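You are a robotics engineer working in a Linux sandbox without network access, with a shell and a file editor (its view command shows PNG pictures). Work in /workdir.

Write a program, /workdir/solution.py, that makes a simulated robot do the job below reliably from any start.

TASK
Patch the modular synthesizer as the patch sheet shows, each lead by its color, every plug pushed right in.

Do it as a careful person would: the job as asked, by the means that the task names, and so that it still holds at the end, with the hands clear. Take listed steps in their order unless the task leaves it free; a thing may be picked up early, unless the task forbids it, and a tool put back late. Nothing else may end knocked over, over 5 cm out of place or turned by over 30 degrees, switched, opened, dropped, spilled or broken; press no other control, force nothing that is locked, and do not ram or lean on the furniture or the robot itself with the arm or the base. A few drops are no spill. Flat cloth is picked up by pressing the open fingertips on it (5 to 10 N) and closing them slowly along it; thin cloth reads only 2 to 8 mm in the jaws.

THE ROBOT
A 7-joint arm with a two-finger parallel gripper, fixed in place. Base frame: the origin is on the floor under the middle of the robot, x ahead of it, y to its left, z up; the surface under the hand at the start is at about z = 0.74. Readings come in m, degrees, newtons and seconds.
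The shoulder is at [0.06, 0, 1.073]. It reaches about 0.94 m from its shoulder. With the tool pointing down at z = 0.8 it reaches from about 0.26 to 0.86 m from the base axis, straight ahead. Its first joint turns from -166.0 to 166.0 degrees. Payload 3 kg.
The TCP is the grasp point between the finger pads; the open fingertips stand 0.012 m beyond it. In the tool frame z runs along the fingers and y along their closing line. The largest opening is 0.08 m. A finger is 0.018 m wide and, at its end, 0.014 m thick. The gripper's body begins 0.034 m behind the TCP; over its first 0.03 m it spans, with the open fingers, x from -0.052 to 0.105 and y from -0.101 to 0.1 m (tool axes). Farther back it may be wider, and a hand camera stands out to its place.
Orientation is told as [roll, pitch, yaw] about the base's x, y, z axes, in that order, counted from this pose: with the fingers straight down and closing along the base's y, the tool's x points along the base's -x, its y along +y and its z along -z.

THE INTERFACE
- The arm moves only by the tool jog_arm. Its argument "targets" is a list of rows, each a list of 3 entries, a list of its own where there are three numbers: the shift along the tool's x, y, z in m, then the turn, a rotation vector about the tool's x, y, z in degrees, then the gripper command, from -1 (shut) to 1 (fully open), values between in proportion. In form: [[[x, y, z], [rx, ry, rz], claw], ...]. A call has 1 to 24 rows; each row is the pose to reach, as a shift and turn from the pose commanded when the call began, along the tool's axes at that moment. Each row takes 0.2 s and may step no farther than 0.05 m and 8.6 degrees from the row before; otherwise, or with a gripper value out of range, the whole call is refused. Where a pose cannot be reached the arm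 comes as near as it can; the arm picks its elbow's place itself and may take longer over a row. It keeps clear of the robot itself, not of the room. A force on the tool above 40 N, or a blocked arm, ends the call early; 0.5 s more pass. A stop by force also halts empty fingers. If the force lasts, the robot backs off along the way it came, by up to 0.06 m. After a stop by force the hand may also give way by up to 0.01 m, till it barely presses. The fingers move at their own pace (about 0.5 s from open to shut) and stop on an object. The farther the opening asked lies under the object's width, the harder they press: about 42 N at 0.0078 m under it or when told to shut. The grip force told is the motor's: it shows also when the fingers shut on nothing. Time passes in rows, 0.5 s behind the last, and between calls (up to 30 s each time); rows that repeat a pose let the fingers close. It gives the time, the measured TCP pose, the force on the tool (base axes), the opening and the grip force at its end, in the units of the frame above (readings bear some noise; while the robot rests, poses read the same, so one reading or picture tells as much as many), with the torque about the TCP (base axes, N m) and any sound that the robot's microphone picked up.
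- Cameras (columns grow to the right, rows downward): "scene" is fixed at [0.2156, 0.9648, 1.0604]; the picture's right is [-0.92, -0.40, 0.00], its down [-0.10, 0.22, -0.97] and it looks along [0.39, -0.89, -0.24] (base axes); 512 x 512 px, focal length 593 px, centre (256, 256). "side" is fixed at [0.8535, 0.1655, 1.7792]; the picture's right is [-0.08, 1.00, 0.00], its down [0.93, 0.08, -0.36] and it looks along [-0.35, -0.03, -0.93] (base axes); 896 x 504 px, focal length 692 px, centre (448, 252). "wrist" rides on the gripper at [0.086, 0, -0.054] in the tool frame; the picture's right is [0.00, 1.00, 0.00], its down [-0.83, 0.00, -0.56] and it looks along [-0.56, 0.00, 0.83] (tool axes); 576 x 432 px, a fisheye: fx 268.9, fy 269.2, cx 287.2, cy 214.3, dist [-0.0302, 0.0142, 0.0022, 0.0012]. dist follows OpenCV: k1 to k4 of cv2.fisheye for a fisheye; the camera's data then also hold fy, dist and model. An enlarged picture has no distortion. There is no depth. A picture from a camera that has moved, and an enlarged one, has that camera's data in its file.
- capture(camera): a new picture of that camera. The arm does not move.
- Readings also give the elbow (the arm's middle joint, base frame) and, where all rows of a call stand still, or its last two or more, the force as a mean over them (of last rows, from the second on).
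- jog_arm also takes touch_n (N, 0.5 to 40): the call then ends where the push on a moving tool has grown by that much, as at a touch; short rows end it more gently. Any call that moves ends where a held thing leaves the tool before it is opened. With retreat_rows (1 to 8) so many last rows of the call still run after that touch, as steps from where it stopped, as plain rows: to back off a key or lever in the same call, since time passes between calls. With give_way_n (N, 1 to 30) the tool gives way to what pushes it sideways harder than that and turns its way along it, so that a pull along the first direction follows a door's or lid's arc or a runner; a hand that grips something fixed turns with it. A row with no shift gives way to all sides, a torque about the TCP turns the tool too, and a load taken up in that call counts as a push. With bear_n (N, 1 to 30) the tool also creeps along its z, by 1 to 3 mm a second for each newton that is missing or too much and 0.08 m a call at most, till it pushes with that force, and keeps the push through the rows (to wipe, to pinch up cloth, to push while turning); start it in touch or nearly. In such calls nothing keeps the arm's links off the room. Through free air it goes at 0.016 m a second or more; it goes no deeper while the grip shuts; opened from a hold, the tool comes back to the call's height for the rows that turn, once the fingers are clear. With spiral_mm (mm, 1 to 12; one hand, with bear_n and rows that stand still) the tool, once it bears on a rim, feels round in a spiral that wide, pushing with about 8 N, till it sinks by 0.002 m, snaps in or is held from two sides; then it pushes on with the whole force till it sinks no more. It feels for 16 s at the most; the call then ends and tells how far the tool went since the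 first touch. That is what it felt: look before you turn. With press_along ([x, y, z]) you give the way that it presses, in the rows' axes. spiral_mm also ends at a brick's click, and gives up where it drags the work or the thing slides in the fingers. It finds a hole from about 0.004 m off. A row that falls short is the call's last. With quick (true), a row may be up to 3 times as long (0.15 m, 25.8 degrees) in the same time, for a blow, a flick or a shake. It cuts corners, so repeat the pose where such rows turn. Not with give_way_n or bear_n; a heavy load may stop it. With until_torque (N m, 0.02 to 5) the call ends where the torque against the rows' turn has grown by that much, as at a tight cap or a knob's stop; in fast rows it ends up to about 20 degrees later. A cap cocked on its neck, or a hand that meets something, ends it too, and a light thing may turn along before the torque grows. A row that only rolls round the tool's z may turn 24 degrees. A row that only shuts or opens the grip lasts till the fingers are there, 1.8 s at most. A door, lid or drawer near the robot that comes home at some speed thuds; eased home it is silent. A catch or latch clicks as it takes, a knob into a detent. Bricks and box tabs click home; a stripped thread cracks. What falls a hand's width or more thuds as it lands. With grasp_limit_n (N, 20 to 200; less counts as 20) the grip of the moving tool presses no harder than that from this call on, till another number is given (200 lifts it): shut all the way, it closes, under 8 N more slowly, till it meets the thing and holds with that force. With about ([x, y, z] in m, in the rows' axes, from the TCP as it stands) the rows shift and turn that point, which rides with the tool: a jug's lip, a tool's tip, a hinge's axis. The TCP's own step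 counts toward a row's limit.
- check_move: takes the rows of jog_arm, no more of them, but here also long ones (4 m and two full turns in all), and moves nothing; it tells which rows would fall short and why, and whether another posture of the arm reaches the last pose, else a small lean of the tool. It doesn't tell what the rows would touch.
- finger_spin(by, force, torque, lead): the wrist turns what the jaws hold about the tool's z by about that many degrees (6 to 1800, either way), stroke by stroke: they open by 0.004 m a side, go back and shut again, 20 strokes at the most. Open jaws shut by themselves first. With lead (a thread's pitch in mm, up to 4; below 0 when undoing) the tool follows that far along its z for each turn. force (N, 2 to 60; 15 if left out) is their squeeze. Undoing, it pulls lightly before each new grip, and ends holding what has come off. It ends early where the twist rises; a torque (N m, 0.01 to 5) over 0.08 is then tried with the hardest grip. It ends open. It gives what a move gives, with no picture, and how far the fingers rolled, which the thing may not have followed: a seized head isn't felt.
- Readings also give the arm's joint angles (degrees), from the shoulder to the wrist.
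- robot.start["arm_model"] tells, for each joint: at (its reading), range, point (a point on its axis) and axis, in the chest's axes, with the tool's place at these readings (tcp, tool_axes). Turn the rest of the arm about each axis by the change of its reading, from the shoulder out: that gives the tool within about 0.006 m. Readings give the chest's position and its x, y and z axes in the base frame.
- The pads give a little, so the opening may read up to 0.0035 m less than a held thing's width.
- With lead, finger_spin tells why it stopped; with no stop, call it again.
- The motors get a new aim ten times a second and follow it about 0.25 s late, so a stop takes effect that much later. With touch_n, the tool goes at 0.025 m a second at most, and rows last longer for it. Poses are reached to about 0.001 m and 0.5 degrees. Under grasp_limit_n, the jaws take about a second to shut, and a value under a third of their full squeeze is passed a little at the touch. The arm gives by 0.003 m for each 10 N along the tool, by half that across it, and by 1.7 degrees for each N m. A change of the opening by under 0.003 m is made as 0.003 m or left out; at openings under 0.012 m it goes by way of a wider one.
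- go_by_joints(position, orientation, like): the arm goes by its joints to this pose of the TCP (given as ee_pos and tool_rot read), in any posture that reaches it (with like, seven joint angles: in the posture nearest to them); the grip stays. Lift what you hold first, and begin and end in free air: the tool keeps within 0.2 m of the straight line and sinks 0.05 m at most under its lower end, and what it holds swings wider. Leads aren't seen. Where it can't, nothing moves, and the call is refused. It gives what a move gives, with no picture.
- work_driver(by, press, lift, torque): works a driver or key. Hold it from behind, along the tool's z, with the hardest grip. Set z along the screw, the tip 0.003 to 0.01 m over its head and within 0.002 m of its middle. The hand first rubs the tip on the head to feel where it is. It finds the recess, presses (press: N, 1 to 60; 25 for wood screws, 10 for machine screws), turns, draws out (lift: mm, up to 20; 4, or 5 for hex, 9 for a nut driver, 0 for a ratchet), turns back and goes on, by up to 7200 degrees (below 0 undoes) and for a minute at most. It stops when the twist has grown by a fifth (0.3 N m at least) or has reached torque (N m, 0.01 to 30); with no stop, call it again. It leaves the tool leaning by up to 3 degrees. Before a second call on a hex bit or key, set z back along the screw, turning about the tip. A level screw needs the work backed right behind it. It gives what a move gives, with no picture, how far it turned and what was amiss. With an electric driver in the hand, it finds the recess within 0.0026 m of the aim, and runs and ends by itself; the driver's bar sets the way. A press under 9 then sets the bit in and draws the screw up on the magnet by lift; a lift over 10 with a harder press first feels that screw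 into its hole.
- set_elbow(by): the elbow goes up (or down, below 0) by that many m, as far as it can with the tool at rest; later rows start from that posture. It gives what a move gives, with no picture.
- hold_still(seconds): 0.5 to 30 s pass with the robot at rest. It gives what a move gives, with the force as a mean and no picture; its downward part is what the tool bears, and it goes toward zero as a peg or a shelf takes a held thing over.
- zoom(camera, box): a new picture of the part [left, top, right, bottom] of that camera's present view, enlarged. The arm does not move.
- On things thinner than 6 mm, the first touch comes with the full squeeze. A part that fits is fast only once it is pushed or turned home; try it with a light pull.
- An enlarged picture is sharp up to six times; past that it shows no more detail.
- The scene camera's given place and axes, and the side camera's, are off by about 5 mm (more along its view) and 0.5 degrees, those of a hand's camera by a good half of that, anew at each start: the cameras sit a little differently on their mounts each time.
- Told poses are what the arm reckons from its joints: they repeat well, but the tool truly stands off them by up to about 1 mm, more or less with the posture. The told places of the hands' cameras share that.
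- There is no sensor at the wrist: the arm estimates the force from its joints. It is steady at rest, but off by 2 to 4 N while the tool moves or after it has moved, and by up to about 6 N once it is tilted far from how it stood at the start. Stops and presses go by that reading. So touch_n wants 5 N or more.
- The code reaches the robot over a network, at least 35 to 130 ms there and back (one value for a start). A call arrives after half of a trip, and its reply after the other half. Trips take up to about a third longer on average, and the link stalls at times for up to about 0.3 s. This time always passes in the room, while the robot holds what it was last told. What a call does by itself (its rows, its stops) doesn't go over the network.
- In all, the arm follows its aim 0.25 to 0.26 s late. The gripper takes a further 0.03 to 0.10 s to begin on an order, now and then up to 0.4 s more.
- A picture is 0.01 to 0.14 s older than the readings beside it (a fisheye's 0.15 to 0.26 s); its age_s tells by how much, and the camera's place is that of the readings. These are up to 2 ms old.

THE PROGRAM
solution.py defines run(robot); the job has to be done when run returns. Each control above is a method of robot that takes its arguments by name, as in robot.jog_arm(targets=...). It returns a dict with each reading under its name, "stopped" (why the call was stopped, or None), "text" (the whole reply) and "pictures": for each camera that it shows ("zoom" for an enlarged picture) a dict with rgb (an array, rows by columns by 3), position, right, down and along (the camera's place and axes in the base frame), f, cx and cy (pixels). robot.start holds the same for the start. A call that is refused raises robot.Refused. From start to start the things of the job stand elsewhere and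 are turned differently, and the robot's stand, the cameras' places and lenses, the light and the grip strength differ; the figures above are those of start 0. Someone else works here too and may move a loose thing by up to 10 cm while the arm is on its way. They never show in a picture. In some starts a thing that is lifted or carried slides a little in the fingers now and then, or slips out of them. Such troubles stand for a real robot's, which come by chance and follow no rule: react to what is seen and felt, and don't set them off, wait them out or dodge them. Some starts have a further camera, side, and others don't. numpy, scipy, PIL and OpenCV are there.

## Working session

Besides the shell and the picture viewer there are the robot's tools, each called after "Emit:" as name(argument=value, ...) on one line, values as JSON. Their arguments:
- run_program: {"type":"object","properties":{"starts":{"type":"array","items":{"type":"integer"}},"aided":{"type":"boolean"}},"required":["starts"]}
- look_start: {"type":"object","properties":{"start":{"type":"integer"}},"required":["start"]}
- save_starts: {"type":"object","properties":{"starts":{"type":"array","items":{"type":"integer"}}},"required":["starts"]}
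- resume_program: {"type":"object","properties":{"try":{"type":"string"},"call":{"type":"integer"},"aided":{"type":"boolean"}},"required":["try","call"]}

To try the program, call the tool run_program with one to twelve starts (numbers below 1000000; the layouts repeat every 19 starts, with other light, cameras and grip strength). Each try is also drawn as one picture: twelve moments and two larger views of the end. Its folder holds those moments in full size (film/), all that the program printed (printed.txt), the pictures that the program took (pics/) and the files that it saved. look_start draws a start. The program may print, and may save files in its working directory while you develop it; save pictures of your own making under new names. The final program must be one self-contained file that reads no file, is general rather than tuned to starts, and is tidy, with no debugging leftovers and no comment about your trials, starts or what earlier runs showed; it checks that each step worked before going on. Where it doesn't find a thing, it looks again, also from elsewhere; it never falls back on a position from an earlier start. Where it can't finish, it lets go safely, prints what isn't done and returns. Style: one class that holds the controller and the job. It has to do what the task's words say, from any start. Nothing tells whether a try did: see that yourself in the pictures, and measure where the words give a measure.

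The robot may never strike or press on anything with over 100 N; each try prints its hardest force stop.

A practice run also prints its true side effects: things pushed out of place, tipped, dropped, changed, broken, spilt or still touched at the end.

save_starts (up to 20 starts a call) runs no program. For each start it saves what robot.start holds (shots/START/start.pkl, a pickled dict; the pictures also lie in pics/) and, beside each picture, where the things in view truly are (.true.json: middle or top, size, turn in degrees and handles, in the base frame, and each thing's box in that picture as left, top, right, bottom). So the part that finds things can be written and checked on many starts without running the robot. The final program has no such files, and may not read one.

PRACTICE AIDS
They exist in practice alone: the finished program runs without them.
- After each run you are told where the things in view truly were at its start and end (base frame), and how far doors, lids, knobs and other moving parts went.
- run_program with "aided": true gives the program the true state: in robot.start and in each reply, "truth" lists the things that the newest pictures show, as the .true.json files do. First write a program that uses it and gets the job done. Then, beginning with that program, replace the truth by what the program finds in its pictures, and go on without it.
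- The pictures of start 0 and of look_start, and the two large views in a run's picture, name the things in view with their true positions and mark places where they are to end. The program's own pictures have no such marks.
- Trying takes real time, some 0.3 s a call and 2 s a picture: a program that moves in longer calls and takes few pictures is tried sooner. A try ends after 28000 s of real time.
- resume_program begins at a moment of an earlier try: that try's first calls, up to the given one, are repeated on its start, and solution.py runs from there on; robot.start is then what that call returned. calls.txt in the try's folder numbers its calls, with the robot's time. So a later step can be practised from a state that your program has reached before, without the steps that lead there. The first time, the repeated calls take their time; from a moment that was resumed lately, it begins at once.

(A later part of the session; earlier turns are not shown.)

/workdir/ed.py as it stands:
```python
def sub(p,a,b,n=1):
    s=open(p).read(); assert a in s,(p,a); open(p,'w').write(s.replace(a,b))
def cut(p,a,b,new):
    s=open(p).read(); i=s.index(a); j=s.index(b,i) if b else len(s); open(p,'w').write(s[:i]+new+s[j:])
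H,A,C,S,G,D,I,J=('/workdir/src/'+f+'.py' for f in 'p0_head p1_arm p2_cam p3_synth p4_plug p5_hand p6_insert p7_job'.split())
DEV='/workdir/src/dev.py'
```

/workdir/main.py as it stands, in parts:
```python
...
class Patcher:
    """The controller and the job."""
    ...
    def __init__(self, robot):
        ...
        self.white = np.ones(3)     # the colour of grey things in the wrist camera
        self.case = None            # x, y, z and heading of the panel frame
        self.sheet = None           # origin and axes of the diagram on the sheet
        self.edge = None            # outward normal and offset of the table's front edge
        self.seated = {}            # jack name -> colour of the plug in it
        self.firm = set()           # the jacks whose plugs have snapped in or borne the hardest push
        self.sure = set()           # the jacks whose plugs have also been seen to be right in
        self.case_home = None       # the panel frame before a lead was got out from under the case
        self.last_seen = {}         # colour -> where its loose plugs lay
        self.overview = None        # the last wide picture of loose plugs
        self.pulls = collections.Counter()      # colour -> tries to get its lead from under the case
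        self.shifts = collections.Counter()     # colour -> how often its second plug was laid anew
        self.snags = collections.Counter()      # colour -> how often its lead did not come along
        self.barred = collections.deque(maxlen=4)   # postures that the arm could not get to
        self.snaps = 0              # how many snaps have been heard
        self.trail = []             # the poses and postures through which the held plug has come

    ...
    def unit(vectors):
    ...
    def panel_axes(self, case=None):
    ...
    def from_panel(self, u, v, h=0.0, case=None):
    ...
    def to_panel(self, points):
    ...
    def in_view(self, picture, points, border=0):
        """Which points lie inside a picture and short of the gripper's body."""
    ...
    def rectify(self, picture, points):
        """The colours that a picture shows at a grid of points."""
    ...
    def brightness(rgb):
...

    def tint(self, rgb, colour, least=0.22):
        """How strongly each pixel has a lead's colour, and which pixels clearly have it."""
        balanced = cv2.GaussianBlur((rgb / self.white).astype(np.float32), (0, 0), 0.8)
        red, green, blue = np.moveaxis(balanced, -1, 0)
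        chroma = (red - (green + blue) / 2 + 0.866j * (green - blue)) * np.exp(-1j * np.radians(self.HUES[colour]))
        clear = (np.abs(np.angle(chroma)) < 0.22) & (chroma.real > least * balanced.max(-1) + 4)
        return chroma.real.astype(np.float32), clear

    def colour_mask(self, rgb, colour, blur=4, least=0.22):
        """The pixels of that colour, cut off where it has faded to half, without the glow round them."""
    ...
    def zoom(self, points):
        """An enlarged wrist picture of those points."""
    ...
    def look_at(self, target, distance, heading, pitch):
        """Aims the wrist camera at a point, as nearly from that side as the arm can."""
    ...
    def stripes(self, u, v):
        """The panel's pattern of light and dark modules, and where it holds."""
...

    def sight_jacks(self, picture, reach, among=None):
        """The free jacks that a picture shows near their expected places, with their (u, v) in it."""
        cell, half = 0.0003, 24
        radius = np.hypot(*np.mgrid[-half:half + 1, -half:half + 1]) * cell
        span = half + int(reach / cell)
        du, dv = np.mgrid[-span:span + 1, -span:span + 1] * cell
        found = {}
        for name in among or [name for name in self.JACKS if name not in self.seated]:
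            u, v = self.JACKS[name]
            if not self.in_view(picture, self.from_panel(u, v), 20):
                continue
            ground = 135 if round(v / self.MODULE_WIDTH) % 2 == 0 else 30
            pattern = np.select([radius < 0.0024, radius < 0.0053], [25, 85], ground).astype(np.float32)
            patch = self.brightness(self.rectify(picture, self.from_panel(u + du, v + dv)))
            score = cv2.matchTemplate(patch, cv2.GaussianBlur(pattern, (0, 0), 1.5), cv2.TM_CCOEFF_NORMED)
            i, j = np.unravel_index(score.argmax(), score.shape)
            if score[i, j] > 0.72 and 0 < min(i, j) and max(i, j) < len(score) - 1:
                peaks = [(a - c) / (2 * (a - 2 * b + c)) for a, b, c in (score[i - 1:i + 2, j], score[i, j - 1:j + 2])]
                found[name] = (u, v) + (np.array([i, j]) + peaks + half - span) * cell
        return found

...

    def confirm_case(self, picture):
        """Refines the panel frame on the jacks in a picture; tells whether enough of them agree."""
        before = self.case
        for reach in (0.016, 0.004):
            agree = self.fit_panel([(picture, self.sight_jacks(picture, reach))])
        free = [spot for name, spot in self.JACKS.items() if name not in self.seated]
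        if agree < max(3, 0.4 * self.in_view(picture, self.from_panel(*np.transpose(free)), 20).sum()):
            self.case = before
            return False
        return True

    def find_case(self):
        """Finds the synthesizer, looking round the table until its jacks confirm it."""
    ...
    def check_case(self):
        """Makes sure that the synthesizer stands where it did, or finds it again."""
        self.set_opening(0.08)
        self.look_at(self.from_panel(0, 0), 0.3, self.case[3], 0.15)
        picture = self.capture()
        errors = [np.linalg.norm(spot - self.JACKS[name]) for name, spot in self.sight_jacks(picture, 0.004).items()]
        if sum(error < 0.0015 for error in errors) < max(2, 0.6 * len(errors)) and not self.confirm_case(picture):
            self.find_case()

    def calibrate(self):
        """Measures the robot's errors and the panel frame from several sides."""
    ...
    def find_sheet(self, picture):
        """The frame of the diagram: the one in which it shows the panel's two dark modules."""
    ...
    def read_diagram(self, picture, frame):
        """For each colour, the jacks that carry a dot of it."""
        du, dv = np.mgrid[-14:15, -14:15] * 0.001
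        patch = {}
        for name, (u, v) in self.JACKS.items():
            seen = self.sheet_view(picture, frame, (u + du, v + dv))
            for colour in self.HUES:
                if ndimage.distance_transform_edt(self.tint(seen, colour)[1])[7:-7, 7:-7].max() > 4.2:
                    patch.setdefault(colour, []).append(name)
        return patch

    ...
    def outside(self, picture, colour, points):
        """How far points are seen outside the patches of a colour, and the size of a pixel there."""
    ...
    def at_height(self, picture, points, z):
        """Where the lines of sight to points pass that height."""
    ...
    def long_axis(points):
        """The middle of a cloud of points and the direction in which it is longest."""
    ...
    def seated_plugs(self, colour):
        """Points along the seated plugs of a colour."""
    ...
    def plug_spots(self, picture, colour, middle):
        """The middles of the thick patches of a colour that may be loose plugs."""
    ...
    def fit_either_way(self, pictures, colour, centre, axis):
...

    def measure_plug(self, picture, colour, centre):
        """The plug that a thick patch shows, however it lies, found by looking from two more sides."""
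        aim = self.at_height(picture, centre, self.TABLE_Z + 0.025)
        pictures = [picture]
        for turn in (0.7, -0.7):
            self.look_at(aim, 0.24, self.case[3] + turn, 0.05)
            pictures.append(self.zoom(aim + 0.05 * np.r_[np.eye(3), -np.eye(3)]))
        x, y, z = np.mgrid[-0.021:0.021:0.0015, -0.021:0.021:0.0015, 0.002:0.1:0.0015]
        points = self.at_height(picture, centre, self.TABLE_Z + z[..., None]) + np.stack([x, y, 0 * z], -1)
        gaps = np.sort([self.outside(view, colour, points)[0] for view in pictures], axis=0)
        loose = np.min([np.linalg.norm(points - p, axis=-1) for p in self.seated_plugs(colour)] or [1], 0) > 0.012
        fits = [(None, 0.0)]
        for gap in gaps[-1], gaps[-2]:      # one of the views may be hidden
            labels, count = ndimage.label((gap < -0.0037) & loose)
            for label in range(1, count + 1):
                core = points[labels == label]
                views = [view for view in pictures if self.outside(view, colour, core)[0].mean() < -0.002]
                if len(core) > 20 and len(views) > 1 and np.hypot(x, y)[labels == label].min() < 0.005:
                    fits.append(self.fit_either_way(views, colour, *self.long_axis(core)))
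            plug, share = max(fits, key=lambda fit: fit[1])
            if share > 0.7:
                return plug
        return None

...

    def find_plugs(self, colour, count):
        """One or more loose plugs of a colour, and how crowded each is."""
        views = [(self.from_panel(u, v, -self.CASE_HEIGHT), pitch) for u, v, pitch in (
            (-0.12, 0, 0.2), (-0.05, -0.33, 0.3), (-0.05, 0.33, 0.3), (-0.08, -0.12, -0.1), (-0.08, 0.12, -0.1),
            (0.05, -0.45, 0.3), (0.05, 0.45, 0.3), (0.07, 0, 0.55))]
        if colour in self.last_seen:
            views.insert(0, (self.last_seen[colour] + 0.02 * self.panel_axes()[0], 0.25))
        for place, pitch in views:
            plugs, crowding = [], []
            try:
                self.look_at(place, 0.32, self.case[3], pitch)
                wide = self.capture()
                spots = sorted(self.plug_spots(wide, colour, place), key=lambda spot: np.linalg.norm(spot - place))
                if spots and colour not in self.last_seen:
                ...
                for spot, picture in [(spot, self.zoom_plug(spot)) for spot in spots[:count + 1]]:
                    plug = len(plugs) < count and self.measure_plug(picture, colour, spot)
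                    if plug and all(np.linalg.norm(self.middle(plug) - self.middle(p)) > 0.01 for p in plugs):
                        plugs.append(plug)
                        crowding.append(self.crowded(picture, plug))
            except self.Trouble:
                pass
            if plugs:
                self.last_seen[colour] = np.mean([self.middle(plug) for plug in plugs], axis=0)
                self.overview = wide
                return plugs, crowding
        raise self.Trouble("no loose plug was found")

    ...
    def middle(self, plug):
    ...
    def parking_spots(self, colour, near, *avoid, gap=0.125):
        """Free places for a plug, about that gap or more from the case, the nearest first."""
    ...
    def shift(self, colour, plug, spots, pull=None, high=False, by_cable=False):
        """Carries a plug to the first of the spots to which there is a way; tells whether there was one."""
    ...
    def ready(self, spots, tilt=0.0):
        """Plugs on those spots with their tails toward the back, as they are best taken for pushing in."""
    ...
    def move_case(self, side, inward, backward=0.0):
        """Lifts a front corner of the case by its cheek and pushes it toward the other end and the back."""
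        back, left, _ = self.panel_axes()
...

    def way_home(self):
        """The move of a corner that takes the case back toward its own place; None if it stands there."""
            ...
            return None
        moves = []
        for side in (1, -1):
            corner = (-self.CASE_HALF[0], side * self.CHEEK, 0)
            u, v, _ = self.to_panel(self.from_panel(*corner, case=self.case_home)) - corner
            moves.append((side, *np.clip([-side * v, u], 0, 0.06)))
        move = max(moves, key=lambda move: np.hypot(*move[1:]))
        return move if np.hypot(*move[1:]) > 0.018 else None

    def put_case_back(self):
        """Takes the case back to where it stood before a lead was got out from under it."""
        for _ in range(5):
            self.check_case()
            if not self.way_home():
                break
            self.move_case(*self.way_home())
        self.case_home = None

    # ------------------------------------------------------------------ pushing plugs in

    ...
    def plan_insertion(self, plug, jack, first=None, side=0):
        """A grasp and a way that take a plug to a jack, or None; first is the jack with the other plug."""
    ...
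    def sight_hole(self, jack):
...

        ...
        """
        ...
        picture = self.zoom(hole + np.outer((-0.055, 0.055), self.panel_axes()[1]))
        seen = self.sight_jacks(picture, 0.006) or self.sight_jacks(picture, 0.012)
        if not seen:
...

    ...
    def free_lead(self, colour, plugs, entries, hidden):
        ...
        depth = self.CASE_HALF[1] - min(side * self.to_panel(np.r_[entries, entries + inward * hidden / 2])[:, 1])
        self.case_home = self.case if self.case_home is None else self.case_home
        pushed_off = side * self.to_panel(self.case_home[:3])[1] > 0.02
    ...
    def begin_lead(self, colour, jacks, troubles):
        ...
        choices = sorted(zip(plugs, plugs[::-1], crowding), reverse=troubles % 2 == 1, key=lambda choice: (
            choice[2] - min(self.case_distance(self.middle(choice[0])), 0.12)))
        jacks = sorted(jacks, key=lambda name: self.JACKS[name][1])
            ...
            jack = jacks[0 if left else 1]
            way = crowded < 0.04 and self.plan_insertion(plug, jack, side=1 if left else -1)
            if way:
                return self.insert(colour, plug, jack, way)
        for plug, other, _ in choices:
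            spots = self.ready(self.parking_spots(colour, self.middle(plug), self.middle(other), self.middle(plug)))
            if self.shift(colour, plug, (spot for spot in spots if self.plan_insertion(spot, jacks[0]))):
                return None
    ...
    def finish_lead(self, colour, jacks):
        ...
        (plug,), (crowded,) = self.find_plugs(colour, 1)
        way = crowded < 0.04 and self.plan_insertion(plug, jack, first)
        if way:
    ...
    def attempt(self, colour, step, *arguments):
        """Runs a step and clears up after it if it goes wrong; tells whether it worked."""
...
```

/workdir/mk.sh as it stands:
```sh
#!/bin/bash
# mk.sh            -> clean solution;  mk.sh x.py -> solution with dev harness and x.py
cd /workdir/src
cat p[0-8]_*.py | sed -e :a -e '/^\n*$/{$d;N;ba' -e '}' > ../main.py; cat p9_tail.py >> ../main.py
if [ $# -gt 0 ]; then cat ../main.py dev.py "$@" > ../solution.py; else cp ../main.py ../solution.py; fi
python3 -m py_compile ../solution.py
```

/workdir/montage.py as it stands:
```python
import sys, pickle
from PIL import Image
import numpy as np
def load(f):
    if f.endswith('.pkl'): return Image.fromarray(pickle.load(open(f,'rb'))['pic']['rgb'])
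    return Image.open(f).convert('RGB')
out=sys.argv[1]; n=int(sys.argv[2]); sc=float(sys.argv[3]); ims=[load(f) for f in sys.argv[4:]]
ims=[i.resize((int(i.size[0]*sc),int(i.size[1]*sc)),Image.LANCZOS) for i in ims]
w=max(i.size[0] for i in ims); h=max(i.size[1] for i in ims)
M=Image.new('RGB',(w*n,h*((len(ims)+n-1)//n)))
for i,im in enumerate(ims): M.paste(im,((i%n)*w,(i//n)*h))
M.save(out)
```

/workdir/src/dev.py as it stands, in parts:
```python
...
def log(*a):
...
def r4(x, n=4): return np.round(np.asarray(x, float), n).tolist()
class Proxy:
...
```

View /tmp/m2.png

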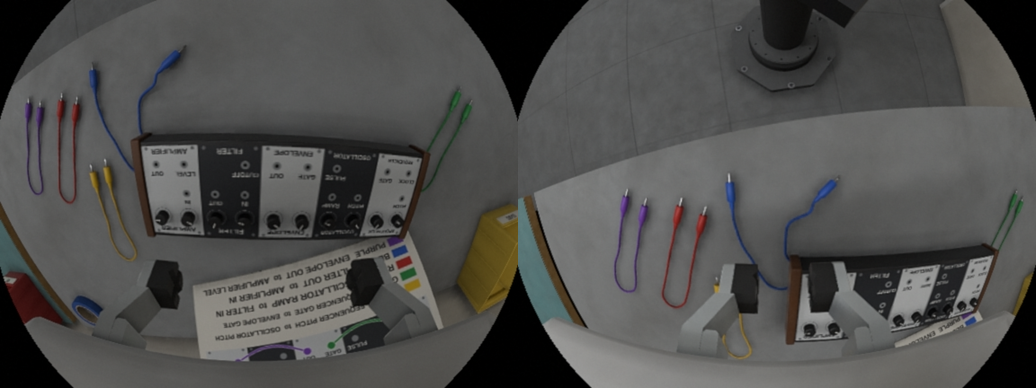

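```bash
cd /workdir && grep -v '^   \[' runs/040_start74/log.txt | grep -v '^plan_\|^fit_either\|^reach_down\|^sight_tip\|^stands' | sed -E 's/, \[-?[0-9.]+(, -?[0-9.]+){12}\]//' | cut -c1-150 | head -125; ls t*.py | tr '\n' ' '
```

```text
fit_panel (14, [14], [0.4154, 0.5625, 0.787, 0.8921]) 
fit_panel (14, [14], [0.4154, 0.5626, 0.787, 0.8922]) 
find_case [0.4154, 0.5626, 0.787, 0.8922] 
fit_panel (54, [7, 7, 7, 6, 6, 7, 7, 7], [0.4132, 0.5636, 0.787, 0.8904]) 
fit_panel (54, [7, 7, 7, 6, 6, 7, 7, 7], [0.4132, 0.5636, 0.787, 0.8904]) 
read_sheet 5 
find_plugs ('blue', ['[-155, 191, -40] hd-4 tl0 cr0.00 ', '[-157, 153, -41] hd-4 tl0 cr0.00 ']) 
caught_at ([-0.076, 0.166, -0.041], [0.143, 0.189], 0.199) 
move_case [1.0, 0.0764] 
begin_lead ========== 
fit_panel (0, [0], [0.4132, 0.5636, 0.787, 0.8904]) 
fit_panel (0, [0], [0.4132, 0.5636, 0.787, 0.8904]) 
fit_panel (11, [14], [0.4781, 0.5267, 0.787, 0.9509]) 
fit_panel (11, [13], [0.478, 0.5267, 0.787, 0.9506]) 
find_case [0.478, 0.5267, 0.787, 0.9506] 
find_plugs ('blue', ['[-151, 274, -40] hd-7 tl0 cr0.00 ', '[-156, 236, -40] hd-8 tl0 cr0.00 ']) 
caught_at None 
take ('blue', [0, 0, -8], '[-155, 237, -41] hd-7 tl0', '') 
begin_lead ========== 
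find_plugs ('blue', ['[-205, -54, -40] hd46 tl0 cr0.00 ']) 
caught_at None 
move_case [-1.0, 0.06, 0.0] 
fit_panel (0, [0], [0.478, 0.5267, 0.787, 0.9506]) 
fit_panel (0, [0], [0.478, 0.5267, 0.787, 0.9506]) 
fit_panel (14, [14], [0.4323, 0.5672, 0.787, 0.9138]) 
fit_panel (14, [14], [0.4323, 0.5672, 0.787, 0.9138]) 
find_case [0.4323, 0.5672, 0.787, 0.9138] 
put_case_back  
begin_lead ========== cpu4
find_plugs ('blue', ['[-207, -122, -40] hd48 tl1 cr0.00 ']) 
caught_at None 
take ('blue', [0, 37, 48], '[-207, -122, -41] hd48 tl0', '') 
sight_hole ('AMPLIFIER IN', [1.3, 0.9, 0.8]) 
feel_for (True, [0, -53, 0]) 
rock True 
push True 
plug_in (np.True_, True) 
begin_lead ========== 
find_plugs ('blue', ['[-180, -58, -35] hd9 tl18 cr0.00 ']) 
take ('blue', [0, 20, 9], '[-180, -57, -35] hd9 tl18', '') 
sight_hole ('FILTER OUT', [0.8, 1.2, 0.5]) 
feel_for (True, [0, -52, 0]) 
push False 
plug_in (True, True) 
finish_lead ========== 
find_plugs ('yellow', ['[-66, -289, -40] hd22 tl1 cr0.22 ', '[-59, -237, -41] hd36 tl1 cr0.00 ']) 
caught_at ([0.024, -0.204, -0.041], [-0.209, -0.197], 0.115) 
take ('yellow', [0, 21, -144], '[-59, -238, -41] hd36 tl0', '') 
begin_lead TROUBLE the lead did not come along
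fit_panel (2, [6], [0.4323, 0.5672, 0.787, 0.9138]) 
fit_panel (0, [0], [0.4323, 0.5672, 0.787, 0.9138]) 
fit_panel (12, [12], [0.4244, 0.5381, 0.787, 0.75]) 
fit_panel (12, [12], [0.4244, 0.5381, 0.787, 0.75]) 
find_case [0.4244, 0.5381, 0.787, 0.75] 
find_plugs ('yellow', ['[8, -280, -40] hd30 tl1 cr0.23 ', '[-10, -238, -37] hd35 tl10 cr0.00 ']) 
caught_at ([0.074, -0.183, -0.041], [-0.209, -0.155], 0.08) 
move_case [-1.0, 0.0064, 0.0588] 
begin_lead ========== 
fit_panel (1, [5], [0.4244, 0.5381, 0.787, 0.75]) 
fit_panel (0, [0], [0.4244, 0.5381, 0.787, 0.75]) 
fit_panel (12, [12], [0.439, 0.5658, 0.787, 0.8986]) 
fit_panel (12, [12], [0.439, 0.5658, 0.787, 0.8986]) 
find_case [0.439, 0.5658, 0.787, 0.8986] 
find_plugs ('yellow', ['[-64, -282, -40] hd29 tl0 cr0.18 ', '[-37, -216, -39] hd28 tl3 cr0.01 ']) 
caught_at ([0.019, -0.206, -0.041], [-0.209, -0.198], 0.106) 
take ('yellow', [0, 0, 29], '[-64, -282, -41] hd29 tl0', '') 
begin_lead TROUBLE the lead did not come along
caught_at ([0.028, -0.207, -0.041], [-0.209, -0.205], 0.099) 
stir TROUBLE no way was found to take its cable
fit_panel (2, [6], [0.439, 0.5658, 0.787, 0.8986]) 
fit_panel (0, [0], [0.439, 0.5658, 0.787, 0.8986]) 
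fit_panel (12, [12], [0.4294, 0.5378, 0.787, 0.7282]) 
fit_panel (12, [12], [0.4294, 0.5378, 0.787, 0.7282]) 
find_case [0.4294, 0.5378, 0.787, 0.7282] 
find_plugs ('yellow', ['[3, -280, -40] hd1 tl2 cr0.00 ', '[-36, -216, -40] hd28 tl3 cr0.04 ']) 
caught_at ([0.022, -0.201, -0.041], [-0.209, -0.175], 0.097) 
move_case [-1.0, 0.0734] 
begin_lead ========== 
fit_panel (0, [0], [0.4294, 0.5378, 0.787, 0.7282]) 
fit_panel (0, [0], [0.4294, 0.5378, 0.787, 0.7282]) 
fit_panel (12, [12], [0.3951, 0.5956, 0.787, 0.6533]) 
fit_panel (12, [12], [0.3951, 0.5956, 0.787, 0.6533]) 
find_case [0.3951, 0.5956, 0.787, 0.6533] 
find_plugs ('yellow', ['[13, -332, -39] hd42 tl2 cr0.14 ', '[-11, -249, -37] hd54 tl9 cr0.00 ']) 
caught_at ([0.083, -0.193, -0.041], [-0.209, -0.18], 0.09) 
move_case [-1.0, 0.0656] 
begin_lead ========== 
fit_panel (0, [0], [0.3951, 0.5956, 0.787, 0.6533]) 
fit_panel (0, [0], [0.3951, 0.5956, 0.787, 0.6533]) 
fit_panel (12, [12], [0.3653, 0.6502, 0.787, 0.5953]) 
fit_panel (12, [12], [0.3653, 0.6502, 0.787, 0.5953]) 
find_case [0.3653, 0.6502, 0.787, 0.5953] 
find_plugs ('yellow', ['[28, -384, -40] hd53 tl2 cr0.01 ', '[-2, -297, -38] hd62 tl9 cr0.00 ']) 
caught_at None 
take ('yellow', [0, -9, 62], '[-3, -298, -38] hd62 tl11', '') 
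begin_lead ========== 
find_plugs ('yellow', ['[-206, -54, -36] hd-6 tl15 cr0.00 ', '[-151, -281, -40] hd58 tl2 cr0.00 ']) 
caught_at None 
move_case [1.0, 0.06, 0.0] 
fit_panel (0, [0], [0.3653, 0.6502, 0.787, 0.5953]) 
fit_panel (0, [0], [0.3653, 0.6502, 0.787, 0.5953]) 
fit_panel (12, [12], [0.4047, 0.6075, 0.787, 0.6475]) 
fit_panel (12, [12], [0.4047, 0.6075, 0.787, 0.6475]) 
find_case [0.4047, 0.6075, 0.787, 0.6475] 
move_case [1.0, 0.06, 0.0] 
fit_panel (0, [0], [0.4047, 0.6075, 0.787, 0.6475]) 
fit_panel (0, [0], [0.4047, 0.6075, 0.787, 0.6475]) 
fit_panel (12, [12], [0.4469, 0.5659, 0.787, 0.6984]) 
fit_panel (12, [12], [0.4469, 0.5659, 0.787, 0.6984]) 
find_case [0.4469, 0.5659, 0.787, 0.6984] 
move_case [-1.0, 0.0, 0.0336] 
fit_panel (6, [6], [0.4597, 0.578, 0.787, 0.7932]) 
fit_panel (12, [12], [0.4596, 0.5784, 0.787, 0.7945]) 
put_case_back  cpu5
begin_lead ========== cpu7
find_plugs ('yellow', ['[-219, -128, -40] hd46 tl0 cr0.00 ', '[-228, 105, -37] hd-17 tl15 cr0.00 ']) 
caught_at None 
take ('yellow', [0, 37, 46], '[-219, -128, -41] hd46 tl0', '') 
sight_hole ('OSCILLATOR PITCH', [-0.1, 1.0, -0.1]) 
feel_for (True, [0, -52, 0]) 
push True 
plug_in (np.True_, True) 
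begin_lead ========== 
find_plugs ('yellow', ['[-134, 127, -36] hd9 tl15 cr0.00 ']) 
take ('yellow', [0, -15, 9], '[-135, 127, -36] hd9 tl16', '') 
t1.py t10.py t11.py t12.py t13.py t14.py t15.py t16.py t17.py t18.py t19.py t19b.py t2.py t20.py t21.py t22.py t23.py t24.py t25.py t26.py t27.py t28.py t29.py t3.py t30.py t31.py t32.py t33.py t34.py t35.py t36.py t37.py t38.py t39.py t4.py t40.py t41.py t42.py t43.py t5.py t6.py t7.py t8.py t9.py 
```

```bash
cd /workdir && grep -v '^   \[' runs/040_start74/log.txt | grep -v '^plan_\|^fit_either\|^reach_down\|^stands\|^fit_panel' | cut -c1-150 | sed -n 78,140p | grep -B7 -A9 "did not find" ; grep -n "feel_for (False" -B8 runs/040_start74/log.txt | cut -c1-150 | head -24; head -30 t43.py
```

```text
find_plugs ('yellow', ['[-146, 102, -32] hd15 tl26 cr0.00 ']) 
take ('yellow', [0, 12, 15], '[-149, 98, -35] hd12 tl26', '') 
sight_hole ('SEQUENCER PITCH', [-0.0, 0.7, -0.0]) 
sight_tip True 
feel_for (False, [-1, -52, 1]) 
plug_in (False, False) 
put_aside  
finish_lead TROUBLE the plug did not find its jack
find_plugs ('yellow', ['[-117, 154, -25] hd-13 tl42 cr0.00 ']) 
take ('yellow', [0, -4, -13], '[-117, 155, -25] hd-13 tl42', '') 
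sight_hole ('SEQUENCER PITCH', [-0.2, 1.0, -0.1]) 
sight_tip True 
feel_for (True, [0, -52, 0]) 
push False 
plug_in (True, True) 
finish_lead ========== 
find_plugs ('red', ['[-191, -318, -40] hd17 tl0 cr0.00 ', '[-205, -282, -40] hd16 tl0 cr0.00 ']) 
--
find_plugs ('green', ['[-116, 375, -41] hd-75 tl-1 cr0.00 ', '[-172, 308, -40] hd-3 tl2 cr0.00 ']) 
caught_at None 
take ('green', [0, 39, -75], '[-116, 374, -41] hd-75 tl0', '') 
sight_hole ('SEQUENCER GATE', False) 
sight_tip True 
plug_in (False, False) 
put_aside  
begin_lead TROUBLE the plug did not find its jack
find_plugs ('green', ['[-185, -4, -40] hd-5 tl0 cr0.00 ', '[-78, 133, -20] hd-70 tl37 cr0.00 ']) 
caught_at ([-0.076, 0.11, -0.041], [0.001, 0.155], 0.253) 
take ('green', [0, 0, -5], '[-185, -4, -41] hd-6 tl0', '') 
begin_lead ========== 
find_plugs ('green', ['[-248, -44, -39] hd-1 tl-8 cr0.00 ']) 
caught_at None 
take ('green', [0, 46, -1], '[-248, -43, -39] hd-1 tl-8', '') 
sight_hole ('ENVELOPE GATE', [-0.4, 1.0, -0.2]) 
865-   [799] jog t1070.2 p[0.335, 0.6926, 0.8283] r[-0.4, -52.3, 46.2] F[0.5, 0.4, -2.6] op0.0104 q[108, 62, -43, 105, 4, -17, 47] 
866-   [800] jog t1071.4 p[0.3358, 0.6936, 0.828] r[0.4, -52.1, 45.1] F[0.5, 0.4, -1.2] op0.0104 q[107, 62, -43, 104, 4, -17, 47] 
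867-   [801] jog t1074.3 p[0.3358, 0.6925, 0.8216] r[0.6, -52.3, 44.9] F[1.0, 1.4, 1.2] op0.0104 q[107, 63, -43, 104, 4, -17, 48] stopped in row 12: t
868-   [802] jog t1075.1 p[0.3359, 0.6925, 0.8273] r[0.6, -52.3, 44.9] F[1.0, 1.3, -2.1] op0.0104 q[107, 62, -43, 105, 4, -17, 47] 
869-   [803] jog t1076.2 p[0.3335, 0.6947, 0.8282] r[0.6, -52.3, 44.9] F[1.2, 0.3, -1.2] op0.0104 q[108, 62, -43, 104, 4, -17, 47] 
870-   [804] jog t1077.4 p[0.3336, 0.6947, 0.8283] r[-0.5, -52.0, 46.2] F[1.2, 0.8, -1.6] op0.0104 q[108, 62, -43, 104, 4, -16, 47] 
871-   [805] jog t1080.5 p[0.333, 0.6953, 0.8215] r[-0.5, -52.0, 46.3] F[0.8, 0.3, 0.0] op0.0104 q[107, 63, -43, 104, 4, -17, 47] stopped in row 12: t
872-   [806] jog t1081.2 p[0.3329, 0.6956, 0.8275] r[-0.5, -52.0, 46.3] F[1.6, 1.2, -0.9] op0.0104 q[107, 62, -43, 104, 4, -16, 47] 
873:feel_for (False, [-1, -52, 1]) 
from t42 import *
H=[o for o in out if o['hit']]
y=np.array([o['hit'][0]+np.array(o['sh'][1])@o['back'] for o in H])
print('now',(y-np.array([np.array(o['sh'][1])@o['back'] for o in H])).std().round(2))
for prior in ((1.5,3,1),(2,3,1),(3,3,1),(4,3,1)):
  for sig in (0.15,0.4,1.0):
    X=np.array([fit(o,prior,sig)[0] for o in H]); x=np.array([f@o['back'] for f,o in zip(X,H)]); r=y-x
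    print(prior,sig,'mean',r.mean().round(2),'std',r.std().round(2),'pct',np.percentile(r,[1,5,50,95,99]).round(1),'47:',x[['47' in o['d'] for o in H]].round(0),X[['47' in o['d'] for o in H],2].mean().round(1))
```

```bash
cd /workdir && grep -n "sight_hole ('SEQUENCER GATE', False)" -B4 runs/040_start74/log.txt | cut -c1-150; grep -c . runs/040_start74/calls.txt; sed -n 1,25p t42.py; python - <<'E'
import json,glob
for f in sorted(glob.glob('runs/040_start74/pics/*_zoom.json'),key=lambda f:int(f.split('/')[-1].split('_')[0]))[150:152]:
    print(f, open(f).read()[:600])
E
```

```text
1166-   [1078] go_ t1457.4 p[0.2507, 0.5269, 1.0081] r[0.2, 7.8, 45.4] F[-1.4, 1.0, 2.1] op0.0107 q[71, 10, -2, 114, 4, 63, 22] 
1167-   [1079] go_ t1459.2 p[0.2892, 0.5815, 0.9314] r[0.1, -22.1, 45.7] F[-0.2, 1.2, 1.7] op0.0107 q[82, 18, -13, 125, -15, 18, 38] 
1168-   [1080] go_ t1461.1 p[0.3296, 0.6361, 0.8554] r[-0.4, -52.2, 46.0] F[0.8, -1.4, -1.9] op0.0107 q[112, 54, -47, 119, 1, -23, 48] 
1169-   [1082] zoom
1170:sight_hole ('SEQUENCER GATE', False) 
1465
import pickle, numpy as np
from main import Patcher as P
out=pickle.load(open('holes.pkl','rb'))
def fit(o,prior=(3,3,3),sig=0.15):
    A=[];b=[]
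    for n,uv in o['seen'].items():
        t=np.r_[P.JACKS[n],0]; ray=P.unit(np.r_[uv,0]-o['eye']); N=np.eye(3)-np.outer(ray,ray)
        A.append(N/sig); b.append(N@(np.r_[uv,0]-t)*1000/sig)
    A.append(np.diag(1/np.array(prior))); b.append(np.zeros(3))
    A=np.vstack(A); b=np.concatenate(b); x=np.linalg.lstsq(A,b,rcond=None)[0]
    return x, np.sqrt(np.linalg.inv(A.T@A)[0,0])
if __name__=='__main__':
    H=[o for o in out if o['hit']]
    y=np.array([o['hit'][0]+np.array(o['sh'][1])@o['back'] for o in H]); h=np.array([o['sh'][1][2] for o in H]); F=[fit(o) for o in H]; x=np.array([f[0]@o['back'] for f,o in zip(F,H)])
    print('n seen',np.bincount([len(o['seen']) for o in H]),'eye',np.mean([o['eye']-np.r_[P.JACKS[o['sh'][0]],0] for o in H],0).round(3))
    print('corr h',np.corrcoef(h,y)[0,1].round(2),np.polyfit(h,y,1).round(2),'corr fit',np.corrcoef(x,y)[0,1].round(2),np.polyfit(x,y,1).round(2), 'std y',y.std().round(2),'y-x',(y-x).std().round(2))
    for d in sorted({o['d'] for o in H}):
        k=[i for i,o in enumerate(H) if o['d']==d]
        print(d[5:],'y',y[k].round(0).astype(int),'fit',x[k].round(0).astype(int),'h',h[k].mean().round(1))
runs/040_start74/pics/1066_zoom.json {"position": [0.0114, 0.6696, 1.0122], "right": [-0.7121, 0.7021, -0.0024], "down": [0.5821, 0.5921, 0.5574], "along": [0.3928, 0.3955, -0.8302], "f": 1563.3, "cx": 203.3, "cy": 332.8, "age_s": 0.252}
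runs/040_start74/pics/1067_zoom.json {"position": [0.0114, 0.6696, 1.0122], "right": [-0.7121, 0.7021, -0.0024], "down": [0.582, 0.5921, 0.5574], "along": [0.3928, 0.3955, -0.8302], "f": 1546.9, "cx": 362.4, "cy": 441.6, "age_s": 0.243}
```

```bash
cd /workdir && cat > findpic.py <<'E'
"""findpic.py run x y z : zoom pictures whose TCP was near that place"""
import json,glob,sys,numpy as np
d=sys.argv[1]; p=np.array(list(map(float,sys.argv[2:5])))
for f in sorted(glob.glob(f'runs/{d}/pics/*.json'),key=lambda f:int(f.split('/')[-1].split('_')[0])):
    j=json.load(open(f))
    if 'right' not in j: continue
    r,dn,a=map(np.array,(j['right'],j['down'],j['along']))
    x=-0.83*dn-0.56*a; z=-0.56*dn+0.83*a
    tcp=np.array(j['position'])-0.086*x+0.054*z
    if np.linalg.norm(tcp-p)<0.003: print(f[:-5]+'.png')
E
F=$(python findpic.py 040_start74 0.3296 0.6361 0.8554); echo $F; python montage.py /tmp/m.png 2 0.8 $(echo $F | cut -d' ' -f1-2)
```

```text
runs/040_start74/pics/1147_zoom.png runs/040_start74/pics/1148_zoom.png runs/040_start74/pics/1335_zoom.png runs/040_start74/pics/1336_zoom.png
```

View /tmp/m.png

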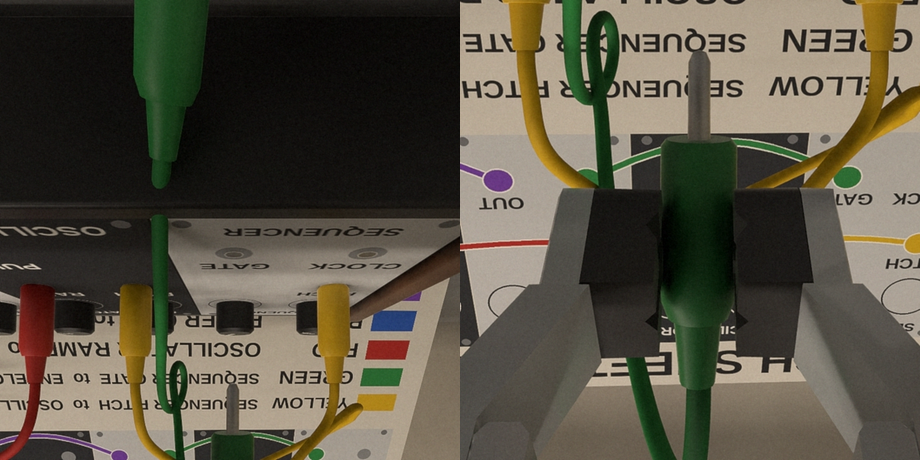

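```bash
cd /workdir && cat > off.py <<'E'
import json, pickle, glob, re, numpy as np, importlib, types
from PIL import Image
import main
P = main.Patcher
START = pickle.load(open(sorted(glob.glob('shots/*/start.pkl'))[0], 'rb'))
def make(run, line=None):
    s = P(types.SimpleNamespace(start=START))
    L = open(f'runs/{run}/log.txt').read().split('\n')[:line]
    l = [l for l in L if l.startswith('fit_panel')][-1]
    t = eval(l[len('fit_panel'):].split(') ')[0] + ')')
    s.case, s.errors = np.array(t[2]), np.array(t[3]) / 1000
    s.edge = (-s.panel_axes()[0], -s.panel_axes()[0] @ s.from_panel(-0.5, 0))
    return s
def pic(run, n):
    f = glob.glob(f'runs/{run}/pics/{n:03d}_*.png')[0]
    j = json.load(open(f[:-4] + '.json'))
    j = {k: np.array(v) if isinstance(v, list) else v for k, v in j.items()}
    return dict(j, rgb=np.array(Image.open(f).convert('RGB')), screws=np.zeros((7, 6)))
E
cat > e18.py <<'E'
from ed import *
sub(C, '''        """How strongly each pixel has a lead's colour, and which pixels clearly have it."""
''', '''        """How strongly each pixel has a lead's colour, and which pixels clearly have it; glare shifts a hue."""
''')
sub(C, "def tint(self, rgb, colour, least=0.22):", "def tint(self, rgb, colour, least=0.22, slack=0.22):")
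sub(C, "        clear = (np.abs(np.angle(chroma)) < 0.22) & (", "        slack = np.where(rgb.max(-1) > 245, 0.37, slack)\n        clear = (np.abs(np.angle(chroma)) < slack) & (")
sub(S, "self.tint(seen, colour)[1])", "self.tint(seen, colour, slack=0.37)[1])")
sub(S, "def sight_jacks(self, picture, reach, among=None):", "def sight_jacks(self, picture, reach, among=None, least=0.72):")
sub(S, "if score[i, j] > 0.72 and", "if score[i, j] > least and")
sub(S, '''    def confirm_case(self, picture):''', '''    def modules_agree(self, picture):
        """Whether the modules lie where they should; the jacks alone would also fit a shift by one of them."""
        u, v = np.mgrid[-0.06:0.061:0.003, -0.186:0.187:0.003]
        shade = np.log(self.brightness(self.rectify(picture, self.from_panel(u, v))) + 8)
        return np.corrcoef(shade.ravel(), self.stripes(u, v)[0].ravel())[0, 1] > 0.45

    def confirm_case(self, picture):''')
sub(S, '''        if agree < max(3, 0.4 * self.in_view(picture, self.from_panel(*np.transpose(free)), 20).sum()):
''', '''        in_view = self.in_view(picture, self.from_panel(*np.transpose(free)), 20).sum()
        if agree < max(3, 0.4 * in_view) or not self.modules_agree(picture):
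''')
sub(S, '''        if sum(error < 0.0015 for error in errors) < max(2, 0.6 * len(errors)) and not self.confirm_case(picture):
''', '''        stands = sum(error < 0.0015 for error in errors) >= max(2, 0.6 * len(errors)) and self.modules_agree(picture)
        if not stands and not self.confirm_case(picture):
''')
E
python e18.py && ./mk.sh && cat > t44.py <<'E'
from off import *
s = make('040_start74', 1170); p = pic('040_start74', 1147)
s.seated = {j: 'x' for j in ('SEQUENCER PITCH', 'OSCILLATOR PITCH', 'OSCILLATOR RAMP')}
for least in (0.7, 0.65, 0.6, 0.5, 0.4):
    print(least, {k: ((v - s.JACKS[k]) * 1000).round(1).tolist() for k, v in s.sight_jacks(p, 0.006, least=least).items()})
s = make('040_start65')
for n in (31, 35):
    p = pic('040_start65', n); f = s.find_sheet(p); print(s.read_diagram(p, f))
def corr(s, p):
    u, v = np.mgrid[-0.06:0.061:0.003, -0.186:0.187:0.003]
    shade = np.log(s.brightness(s.rectify(p, s.from_panel(u, v))) + 8)
    return np.corrcoef(shade.ravel(), s.stripes(u, v)[0].ravel())[0, 1]
s = make('040_start68', 280); print('68', corr(s, pic('040_start68', 275)), corr(s, pic('040_start68', 311)))
for d in sorted(glob.glob('runs/039_*') + glob.glob('runs/040_*')):
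    run = d[5:]; s = make(run)
    n = max(int(f.split('/')[-1].split('_')[0]) for f in glob.glob(d + '/pics/*_wrist.png'))
    p = pic(run, n); c = s.case.copy(); out = [corr(s, p)]
    for du, dv in ((0, 0.038), (0, -0.038), (0.04, 0), (-0.04, 0)):
        s.case = np.r_[s.from_panel(du, dv, case=c), c[3]]; out.append(corr(s, p))
    print(run[4:], np.round(out, 2), end=';')
E
python t44.py
```

```text
0.7 {'SEQUENCER GATE': [-3.1, 1.4]}
0.65 {'SEQUENCER CLOCK': [-3.3, 0.2], 'SEQUENCER GATE': [-3.1, 1.4]}
0.6 {'SEQUENCER CLOCK': [-3.3, 0.2], 'SEQUENCER GATE': [-3.1, 1.4]}
0.5 {'SEQUENCER CLOCK': [-3.3, 0.2], 'SEQUENCER GATE': [-3.1, 1.4]}
0.4 {'SEQUENCER CLOCK': [-3.3, 0.2], 'SEQUENCER GATE': [-3.1, 1.4]}
{'yellow': ['SEQUENCER PITCH', 'OSCILLATOR PITCH'], 'green': ['SEQUENCER GATE', 'ENVELOPE GATE'], 'red': ['OSCILLATOR RAMP', 'FILTER IN'], 'purple': ['ENVELOPE OUT', 'AMPLIFIER LEVEL'], 'blue': ['FILTER OUT', 'AMPLIFIER IN']}
{'yellow': ['SEQUENCER PITCH', 'OSCILLATOR PITCH'], 'green': ['SEQUENCER GATE', 'ENVELOPE GATE'], 'red': ['OSCILLATOR RAMP', 'FILTER IN'], 'purple': ['ENVELOPE OUT', 'AMPLIFIER LEVEL'], 'blue': ['FILTER OUT', 'AMPLIFIER IN']}
68 0.8504751195798869 0.16660096434071456
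start52 [0.81 0.19 0.21 0.53 0.57];start53 [0.8  0.14 0.23 0.54 0.58];start54 [0.79 0.15 0.21 0.52 0.53];start55 [0.8  0.13 0.18 0.58 0.58];start56 [0.8  0.11 0.25 0.55 0.58];start57 [0.81 0.14 0.23 0.56 0.58];start58 [0.82 0.08 0.25 0.6  0.57];start59 [0.8  0.13 0.23 0.54 0.55];start60 [0.8  0.16 0.21 0.53 0.57];start61 [0.82 0.14 0.24 0.59 0.58];start62 [0.8  0.15 0.22 0.55 0.57];start63 [0.78 0.15 0.23 0.48 0.56];start64 [0.82 0.08 0.23 0.6  0.59];start65 [0.82 0.15 0.23 0.55 0.58];start66 [0.78 0.15 0.22 0.52 0.54];start67 [0.81 0.14 0.24 0.54 0.57];start68 [ 0.17  0.8  -0.51  0.08  0.04];start69 [0.8  0.15 0.21 0.53 0.56];start70 [0.81 0.13 0.24 0.56 0.58];start71 [0.82 0.16 0.22 0.54 0.58];start72 [0.81 0.13 0.23 0.55 0.58];start73 [0.79 0.16 0.21 0.52 0.54];start74 [0.8  0.17 0.2  0.56 0.57];start75 [0.8  0.13 0.25 0.57 0.57];
```

```bash
cd /workdir && cat > e19.py <<'E'
from ed import *
sub(S, "[0, 1] > 0.45", "[0, 1] > 0.62")
sub(I, "seen = self.sight_jacks(picture, 0.006) or self.sight_jacks(picture, 0.012)",
       "seen = (self.sight_jacks(picture, 0.006) or self.sight_jacks(picture, 0.012)\n                or self.sight_jacks(picture, 0.006, least=0.58))")
s = open(G).read()
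a = s.index("    def measure_plug("); b = s.index("    def find_plugs(")
s = s[:a] + '''    def halves(self, core):
        """A cloud of points and, if it is too wide for one plug, its halves both ways."""
        offsets = core - core.mean(0)
        offsets = offsets @ np.linalg.svd(offsets, full_matrices=False)[2].T
        if offsets[:, 1].std() < 0.003:
            return [core]
        return [core] + [core[side * offsets[:, k] > 0] for k in (0, 1) for side in (1, -1)]

    def measure_plugs(self, picture, colour, centre):
        """The plugs that a thick patch shows, however they lie, found by looking from two more sides."""
        aim = self.at_height(picture, centre, self.TABLE_Z + 0.025)
        pictures = [picture]
        for turn in (0.7, -0.7):
            self.look_at(aim, 0.24, self.case[3] + turn, 0.05)
            pictures.append(self.zoom(aim + 0.05 * np.r_[np.eye(3), -np.eye(3)]))
        x, y, z = np.mgrid[-0.021:0.021:0.0015, -0.021:0.021:0.0015, 0.002:0.1:0.0015]
        points = self.at_height(picture, centre, self.TABLE_Z + z[..., None]) + np.stack([x, y, 0 * z], -1)
        gaps = np.sort([self.outside(view, colour, points)[0] for view in pictures], axis=0)
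        loose = np.min([np.linalg.norm(points - p, axis=-1) for p in self.seated_plugs(colour)] or [1], 0) > 0.012
        fits = []
        for gap in gaps[-1], gaps[-2]:      # one of the views may be hidden
            labels, count = ndimage.label((gap < -0.0037) & loose)
            for label in range(1, count + 1):
                core = points[labels == label]
                views = [view for view in pictures if self.outside(view, colour, core)[0].mean() < -0.002]
                if len(core) > 20 and len(views) > 1 and np.hypot(x, y)[labels == label].min() < 0.009:
                    fits += [self.fit_either_way(views, colour, *self.long_axis(part)) for part in self.halves(core)]
            fits.sort(key=lambda fit: -fit[1])
            if fits and fits[0][1] > 0.7:
                return [plug for plug, share in fits if share >= min(fits[0][1], 0.85)]
        return []

    def crowded(self, picture, plug):
        """How much of the room for a finger beside a plug other leads take up; below zero if on its right."""
        front, axis = plug
        along, across = np.mgrid[-11:12, -27:28] * 0.001
        side = self.unit(np.cross(self.UP, axis))
        rgb = self.rectify(picture, front + (self.HOLD + along)[..., None] * axis + across[..., None] * side)
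        taken = np.any([self.colour_mask(rgb, colour, 2) for colour in self.HUES], axis=0)
        return max(taken[across > 0.0095].mean(), -taken[across < -0.0095].mean(), key=abs)

''' + s[b:]
open(G, 'w').write(s)
sub(G, '''                    plug = len(plugs) < count and self.measure_plug(picture, colour, spot)
                    if plug and all(np.linalg.norm(self.middle(plug) - self.middle(p)) > 0.01 for p in plugs):
                        plugs.append(plug)
                        crowding.append(self.crowded(picture, plug))
''', '''                    for plug in self.measure_plugs(picture, colour, spot) if len(plugs) < count else []:
                        if all(np.linalg.norm(self.middle(plug) - self.middle(p)) > 0.01 for p in plugs):
                            plugs.append(plug)
                            crowding.append(self.crowded(picture, plug))
''')
sub(G, '''                self.overview = wide
                return plugs, crowding''', '''                self.overview = wide
                return plugs[:count], crowding[:count]''')
E
python e19.py && ./mk.sh && cat > t45.py <<'E'
from off import *
import sys, time
def replay(run, wide, colour, count, seated={}):
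    """find_plugs on the recorded pictures: wide, then zooms"""
    s = make(run); s.seated = seated
    w = pic(run, wide)
    zs = sorted(int(f.split('/')[-1].split('_')[0]) for f in glob.glob(f'runs/{run}/pics/*_zoom.png'))
    zs = [z for z in zs if z > wide]
    place = s.at_height(w, w['position'] + w['along'] * 0.3, s.TABLE_Z)
    spots = sorted(s.plug_spots(w, colour, place), key=lambda spot: np.linalg.norm(spot - place))[:count + 1]
    firsts = [pic(run, z) for z in zs[:len(spots)]]; rest = iter(zs[len(spots):])
    s.look_at = lambda *a: None; s.zoom = lambda *a: pic(run, next(rest))
    out = []
    f = s.fit_either_way
    def g(*a):
        r = f(*a); out.append(round(r[1], 2)); return r
    s.fit_either_way = g
    t = time.process_time(); plugs = []
    for p in s.measure_plugs(firsts[0], colour, spots[0]):
        if all(np.linalg.norm(s.middle(p) - s.middle(q)) > 0.01 for q in plugs): plugs.append(p)
    def pl(plug):
        a = plug[1] @ s.panel_axes().T
        return f"{np.round(s.to_panel(s.middle(plug)) * 1000).astype(int).tolist()} hd{np.degrees(np.arctan2(a[1], a[0])):.0f} tl{np.degrees(np.arcsin(a[2])):.0f} cr{s.crowded(firsts[0], plug):.2f}"
    print(wide, len(spots), [pl(p) for p in plugs], out, round(time.process_time() - t, 1))
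if __name__ == '__main__':
    for w in (647, 695, 729, 763, 798, 833, 874, 908, 934, 980, 1135, 1180, 1226):
        try: replay('040_start72', w, 'purple', 2)
        except Exception as e: print(w, repr(e))
E
python t45.py
```

```text
647 2 ['[-113, -462, -40] hd111 tl-5 cr0.50'] [1.0, 0.53, 0.56, 1.0, 1.0] 2.0
695 1 ['[-164, -377, -41] hd25 tl-2 cr0.58', '[-172, -364, -40] hd3 tl3 cr-0.57'] [0.95, 0.97] 0.7
729 2 ['[-173, -329, -42] hd1 tl-1 cr0.59', '[-175, -314, -41] hd-22 tl4 cr-0.57'] [0.97, 0.98, 0.98, 0.6, 0.98, 0.98] 1.8
763 1 ['[-193, -292, -40] hd1 tl-2 cr0.58', '[-195, -277, -39] hd-21 tl3 cr-0.56'] [0.92, 0.98] 0.8
798 1 ['[-210, -252, -41] hd0 tl-2 cr0.58', '[-212, -237, -40] hd-22 tl3 cr-0.56'] [0.95, 0.98] 0.8
833 1 ['[-225, -211, -41] hd0 tl-2 cr0.56', '[-227, -196, -40] hd-22 tl4 cr-0.55'] [0.96, 0.97] 0.8
874 1 ['[-297, -255, -41] hd10 tl-1 cr0.63', '[-300, -240, -40] hd-20 tl4 cr-0.53'] [0.95, 0.96] 0.7
908 1 ['[-215, -277, -40] hd-0 tl-2 cr0.67', '[-216, -260, -39] hd-31 tl4 cr-0.55'] [0.98, 1.0] 0.6
934 2 ['[-215, -277, -41] hd-0 tl-3 cr0.67', '[-216, -260, -40] hd-30 tl1 cr-0.55'] [0.93, 0.4, 0.64, 0.93, 0.93, 0.98] 1.9
980 1 ['[-280, -257, -40] hd-47 tl4 cr-0.54', '[-283, -272, -41] hd-18 tl-0 cr0.61'] [0.98, 0.94] 0.8
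1135 2 ['[-200, -209, -41] hd-15 tl1 cr-0.66'] [1.0] 0.4
1180 3 ['[-226, -199, -41] hd-14 tl0 cr-0.36'] [1.0] 0.5
1226 2 ['[-230, -175, -41] hd-26 tl1 cr0.00'] [1.0] 0.5
```

```bash
cd /workdir && cat > e20.py <<'E'
from ed import *
sub(H, '''        self.last_seen = {}  ''', '''        self.case_left = np.zeros(4)    # how far from that place the case was left
        self.last_seen = {}  ''')
sub(J, "self.case_home = self.case if self.case_home is None else self.case_home",
       "self.case_home = self.case - self.case_left if self.case_home is None else self.case_home")
sub(J, "choice[2] - min(", "abs(choice[2]) - min(")
sub(J, "way = crowded < 0.04 and self.plan_insertion(plug, jack, side", "way = abs(crowded) < 0.04 and self.plan_insertion(plug, jack, side")
sub(J, "way = crowded < 0.04 and self.plan_insertion(plug, jack, first)", "way = abs(crowded) < 0.04 and self.plan_insertion(plug, jack, first)")
sub(J, '''        for plug, other, _ in choices:
            spots = self.ready(self.parking_spots(colour, self.middle(plug), self.middle(other), self.middle(plug)))
            if self.shift(''', '''        moves = []
        for plug, other, crowded in choices:
            middle, away = self.middle(plug), -0.09 * np.sign(round(crowded, 1)) * np.cross(self.UP, plug[1])
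            spots = self.parking_spots(colour, middle + away, self.middle(other), middle)
            moves.append(((spots[0] - middle - away / 2) @ away < 0, plug, self.ready(spots)))
        for _, plug, spots in sorted(moves, key=lambda move: move[0]):
            if self.shift(''')
sub(D, '''"""Lifts a front corner of the case by its cheek and pushes it toward the other end and the back."""''',
       '''"""Lifts a front corner of the case by its cheek and moves it toward the other end, and back or forth."""''')
sub(D, "moves.append((side, *np.clip([-side * v, u], 0, 0.06)))", "moves.append((side, *np.clip([-side * v, u], (0, -0.04), 0.06)))")
sub(D, '''        for _ in range(5):
            self.check_case()
            if not self.way_home():
                break
            self.move_case(*self.way_home())
        self.case_home = None
''', '''        self.check_case()
        for _ in range(6):
            if self.way_home():
                self.move_case(*self.way_home())
                self.check_case()
        self.case_left, self.case_home = self.case - self.case_home, None
''')
E
python e20.py && cat > src/x9.py <<'E'

def run(robot):
    s = Patcher(Proxy(robot))
    s.find_case(); s.calibrate()
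    for move in ((1, 0, -0.03), (-1, 0, -0.04), (1, 0.03, -0.02), (-1, 0.03, -0.02), (1, 0, 0.05), (-1, 0, 0.05)):
        c = s.case.copy(); corners = [s.from_panel(-0.074, v) for v in (0.2, -0.2)]
        s.attempt(None, s.move_case, *move); s.check_case()
        print(move, [r4((s.from_panel(-0.074, v) - k) @ s.panel_axes(c).T * 1000, 0)[:2] for v, k in zip((0.2, -0.2), corners)])
E
./mk.sh x9.py
```

```text
(no output)
```

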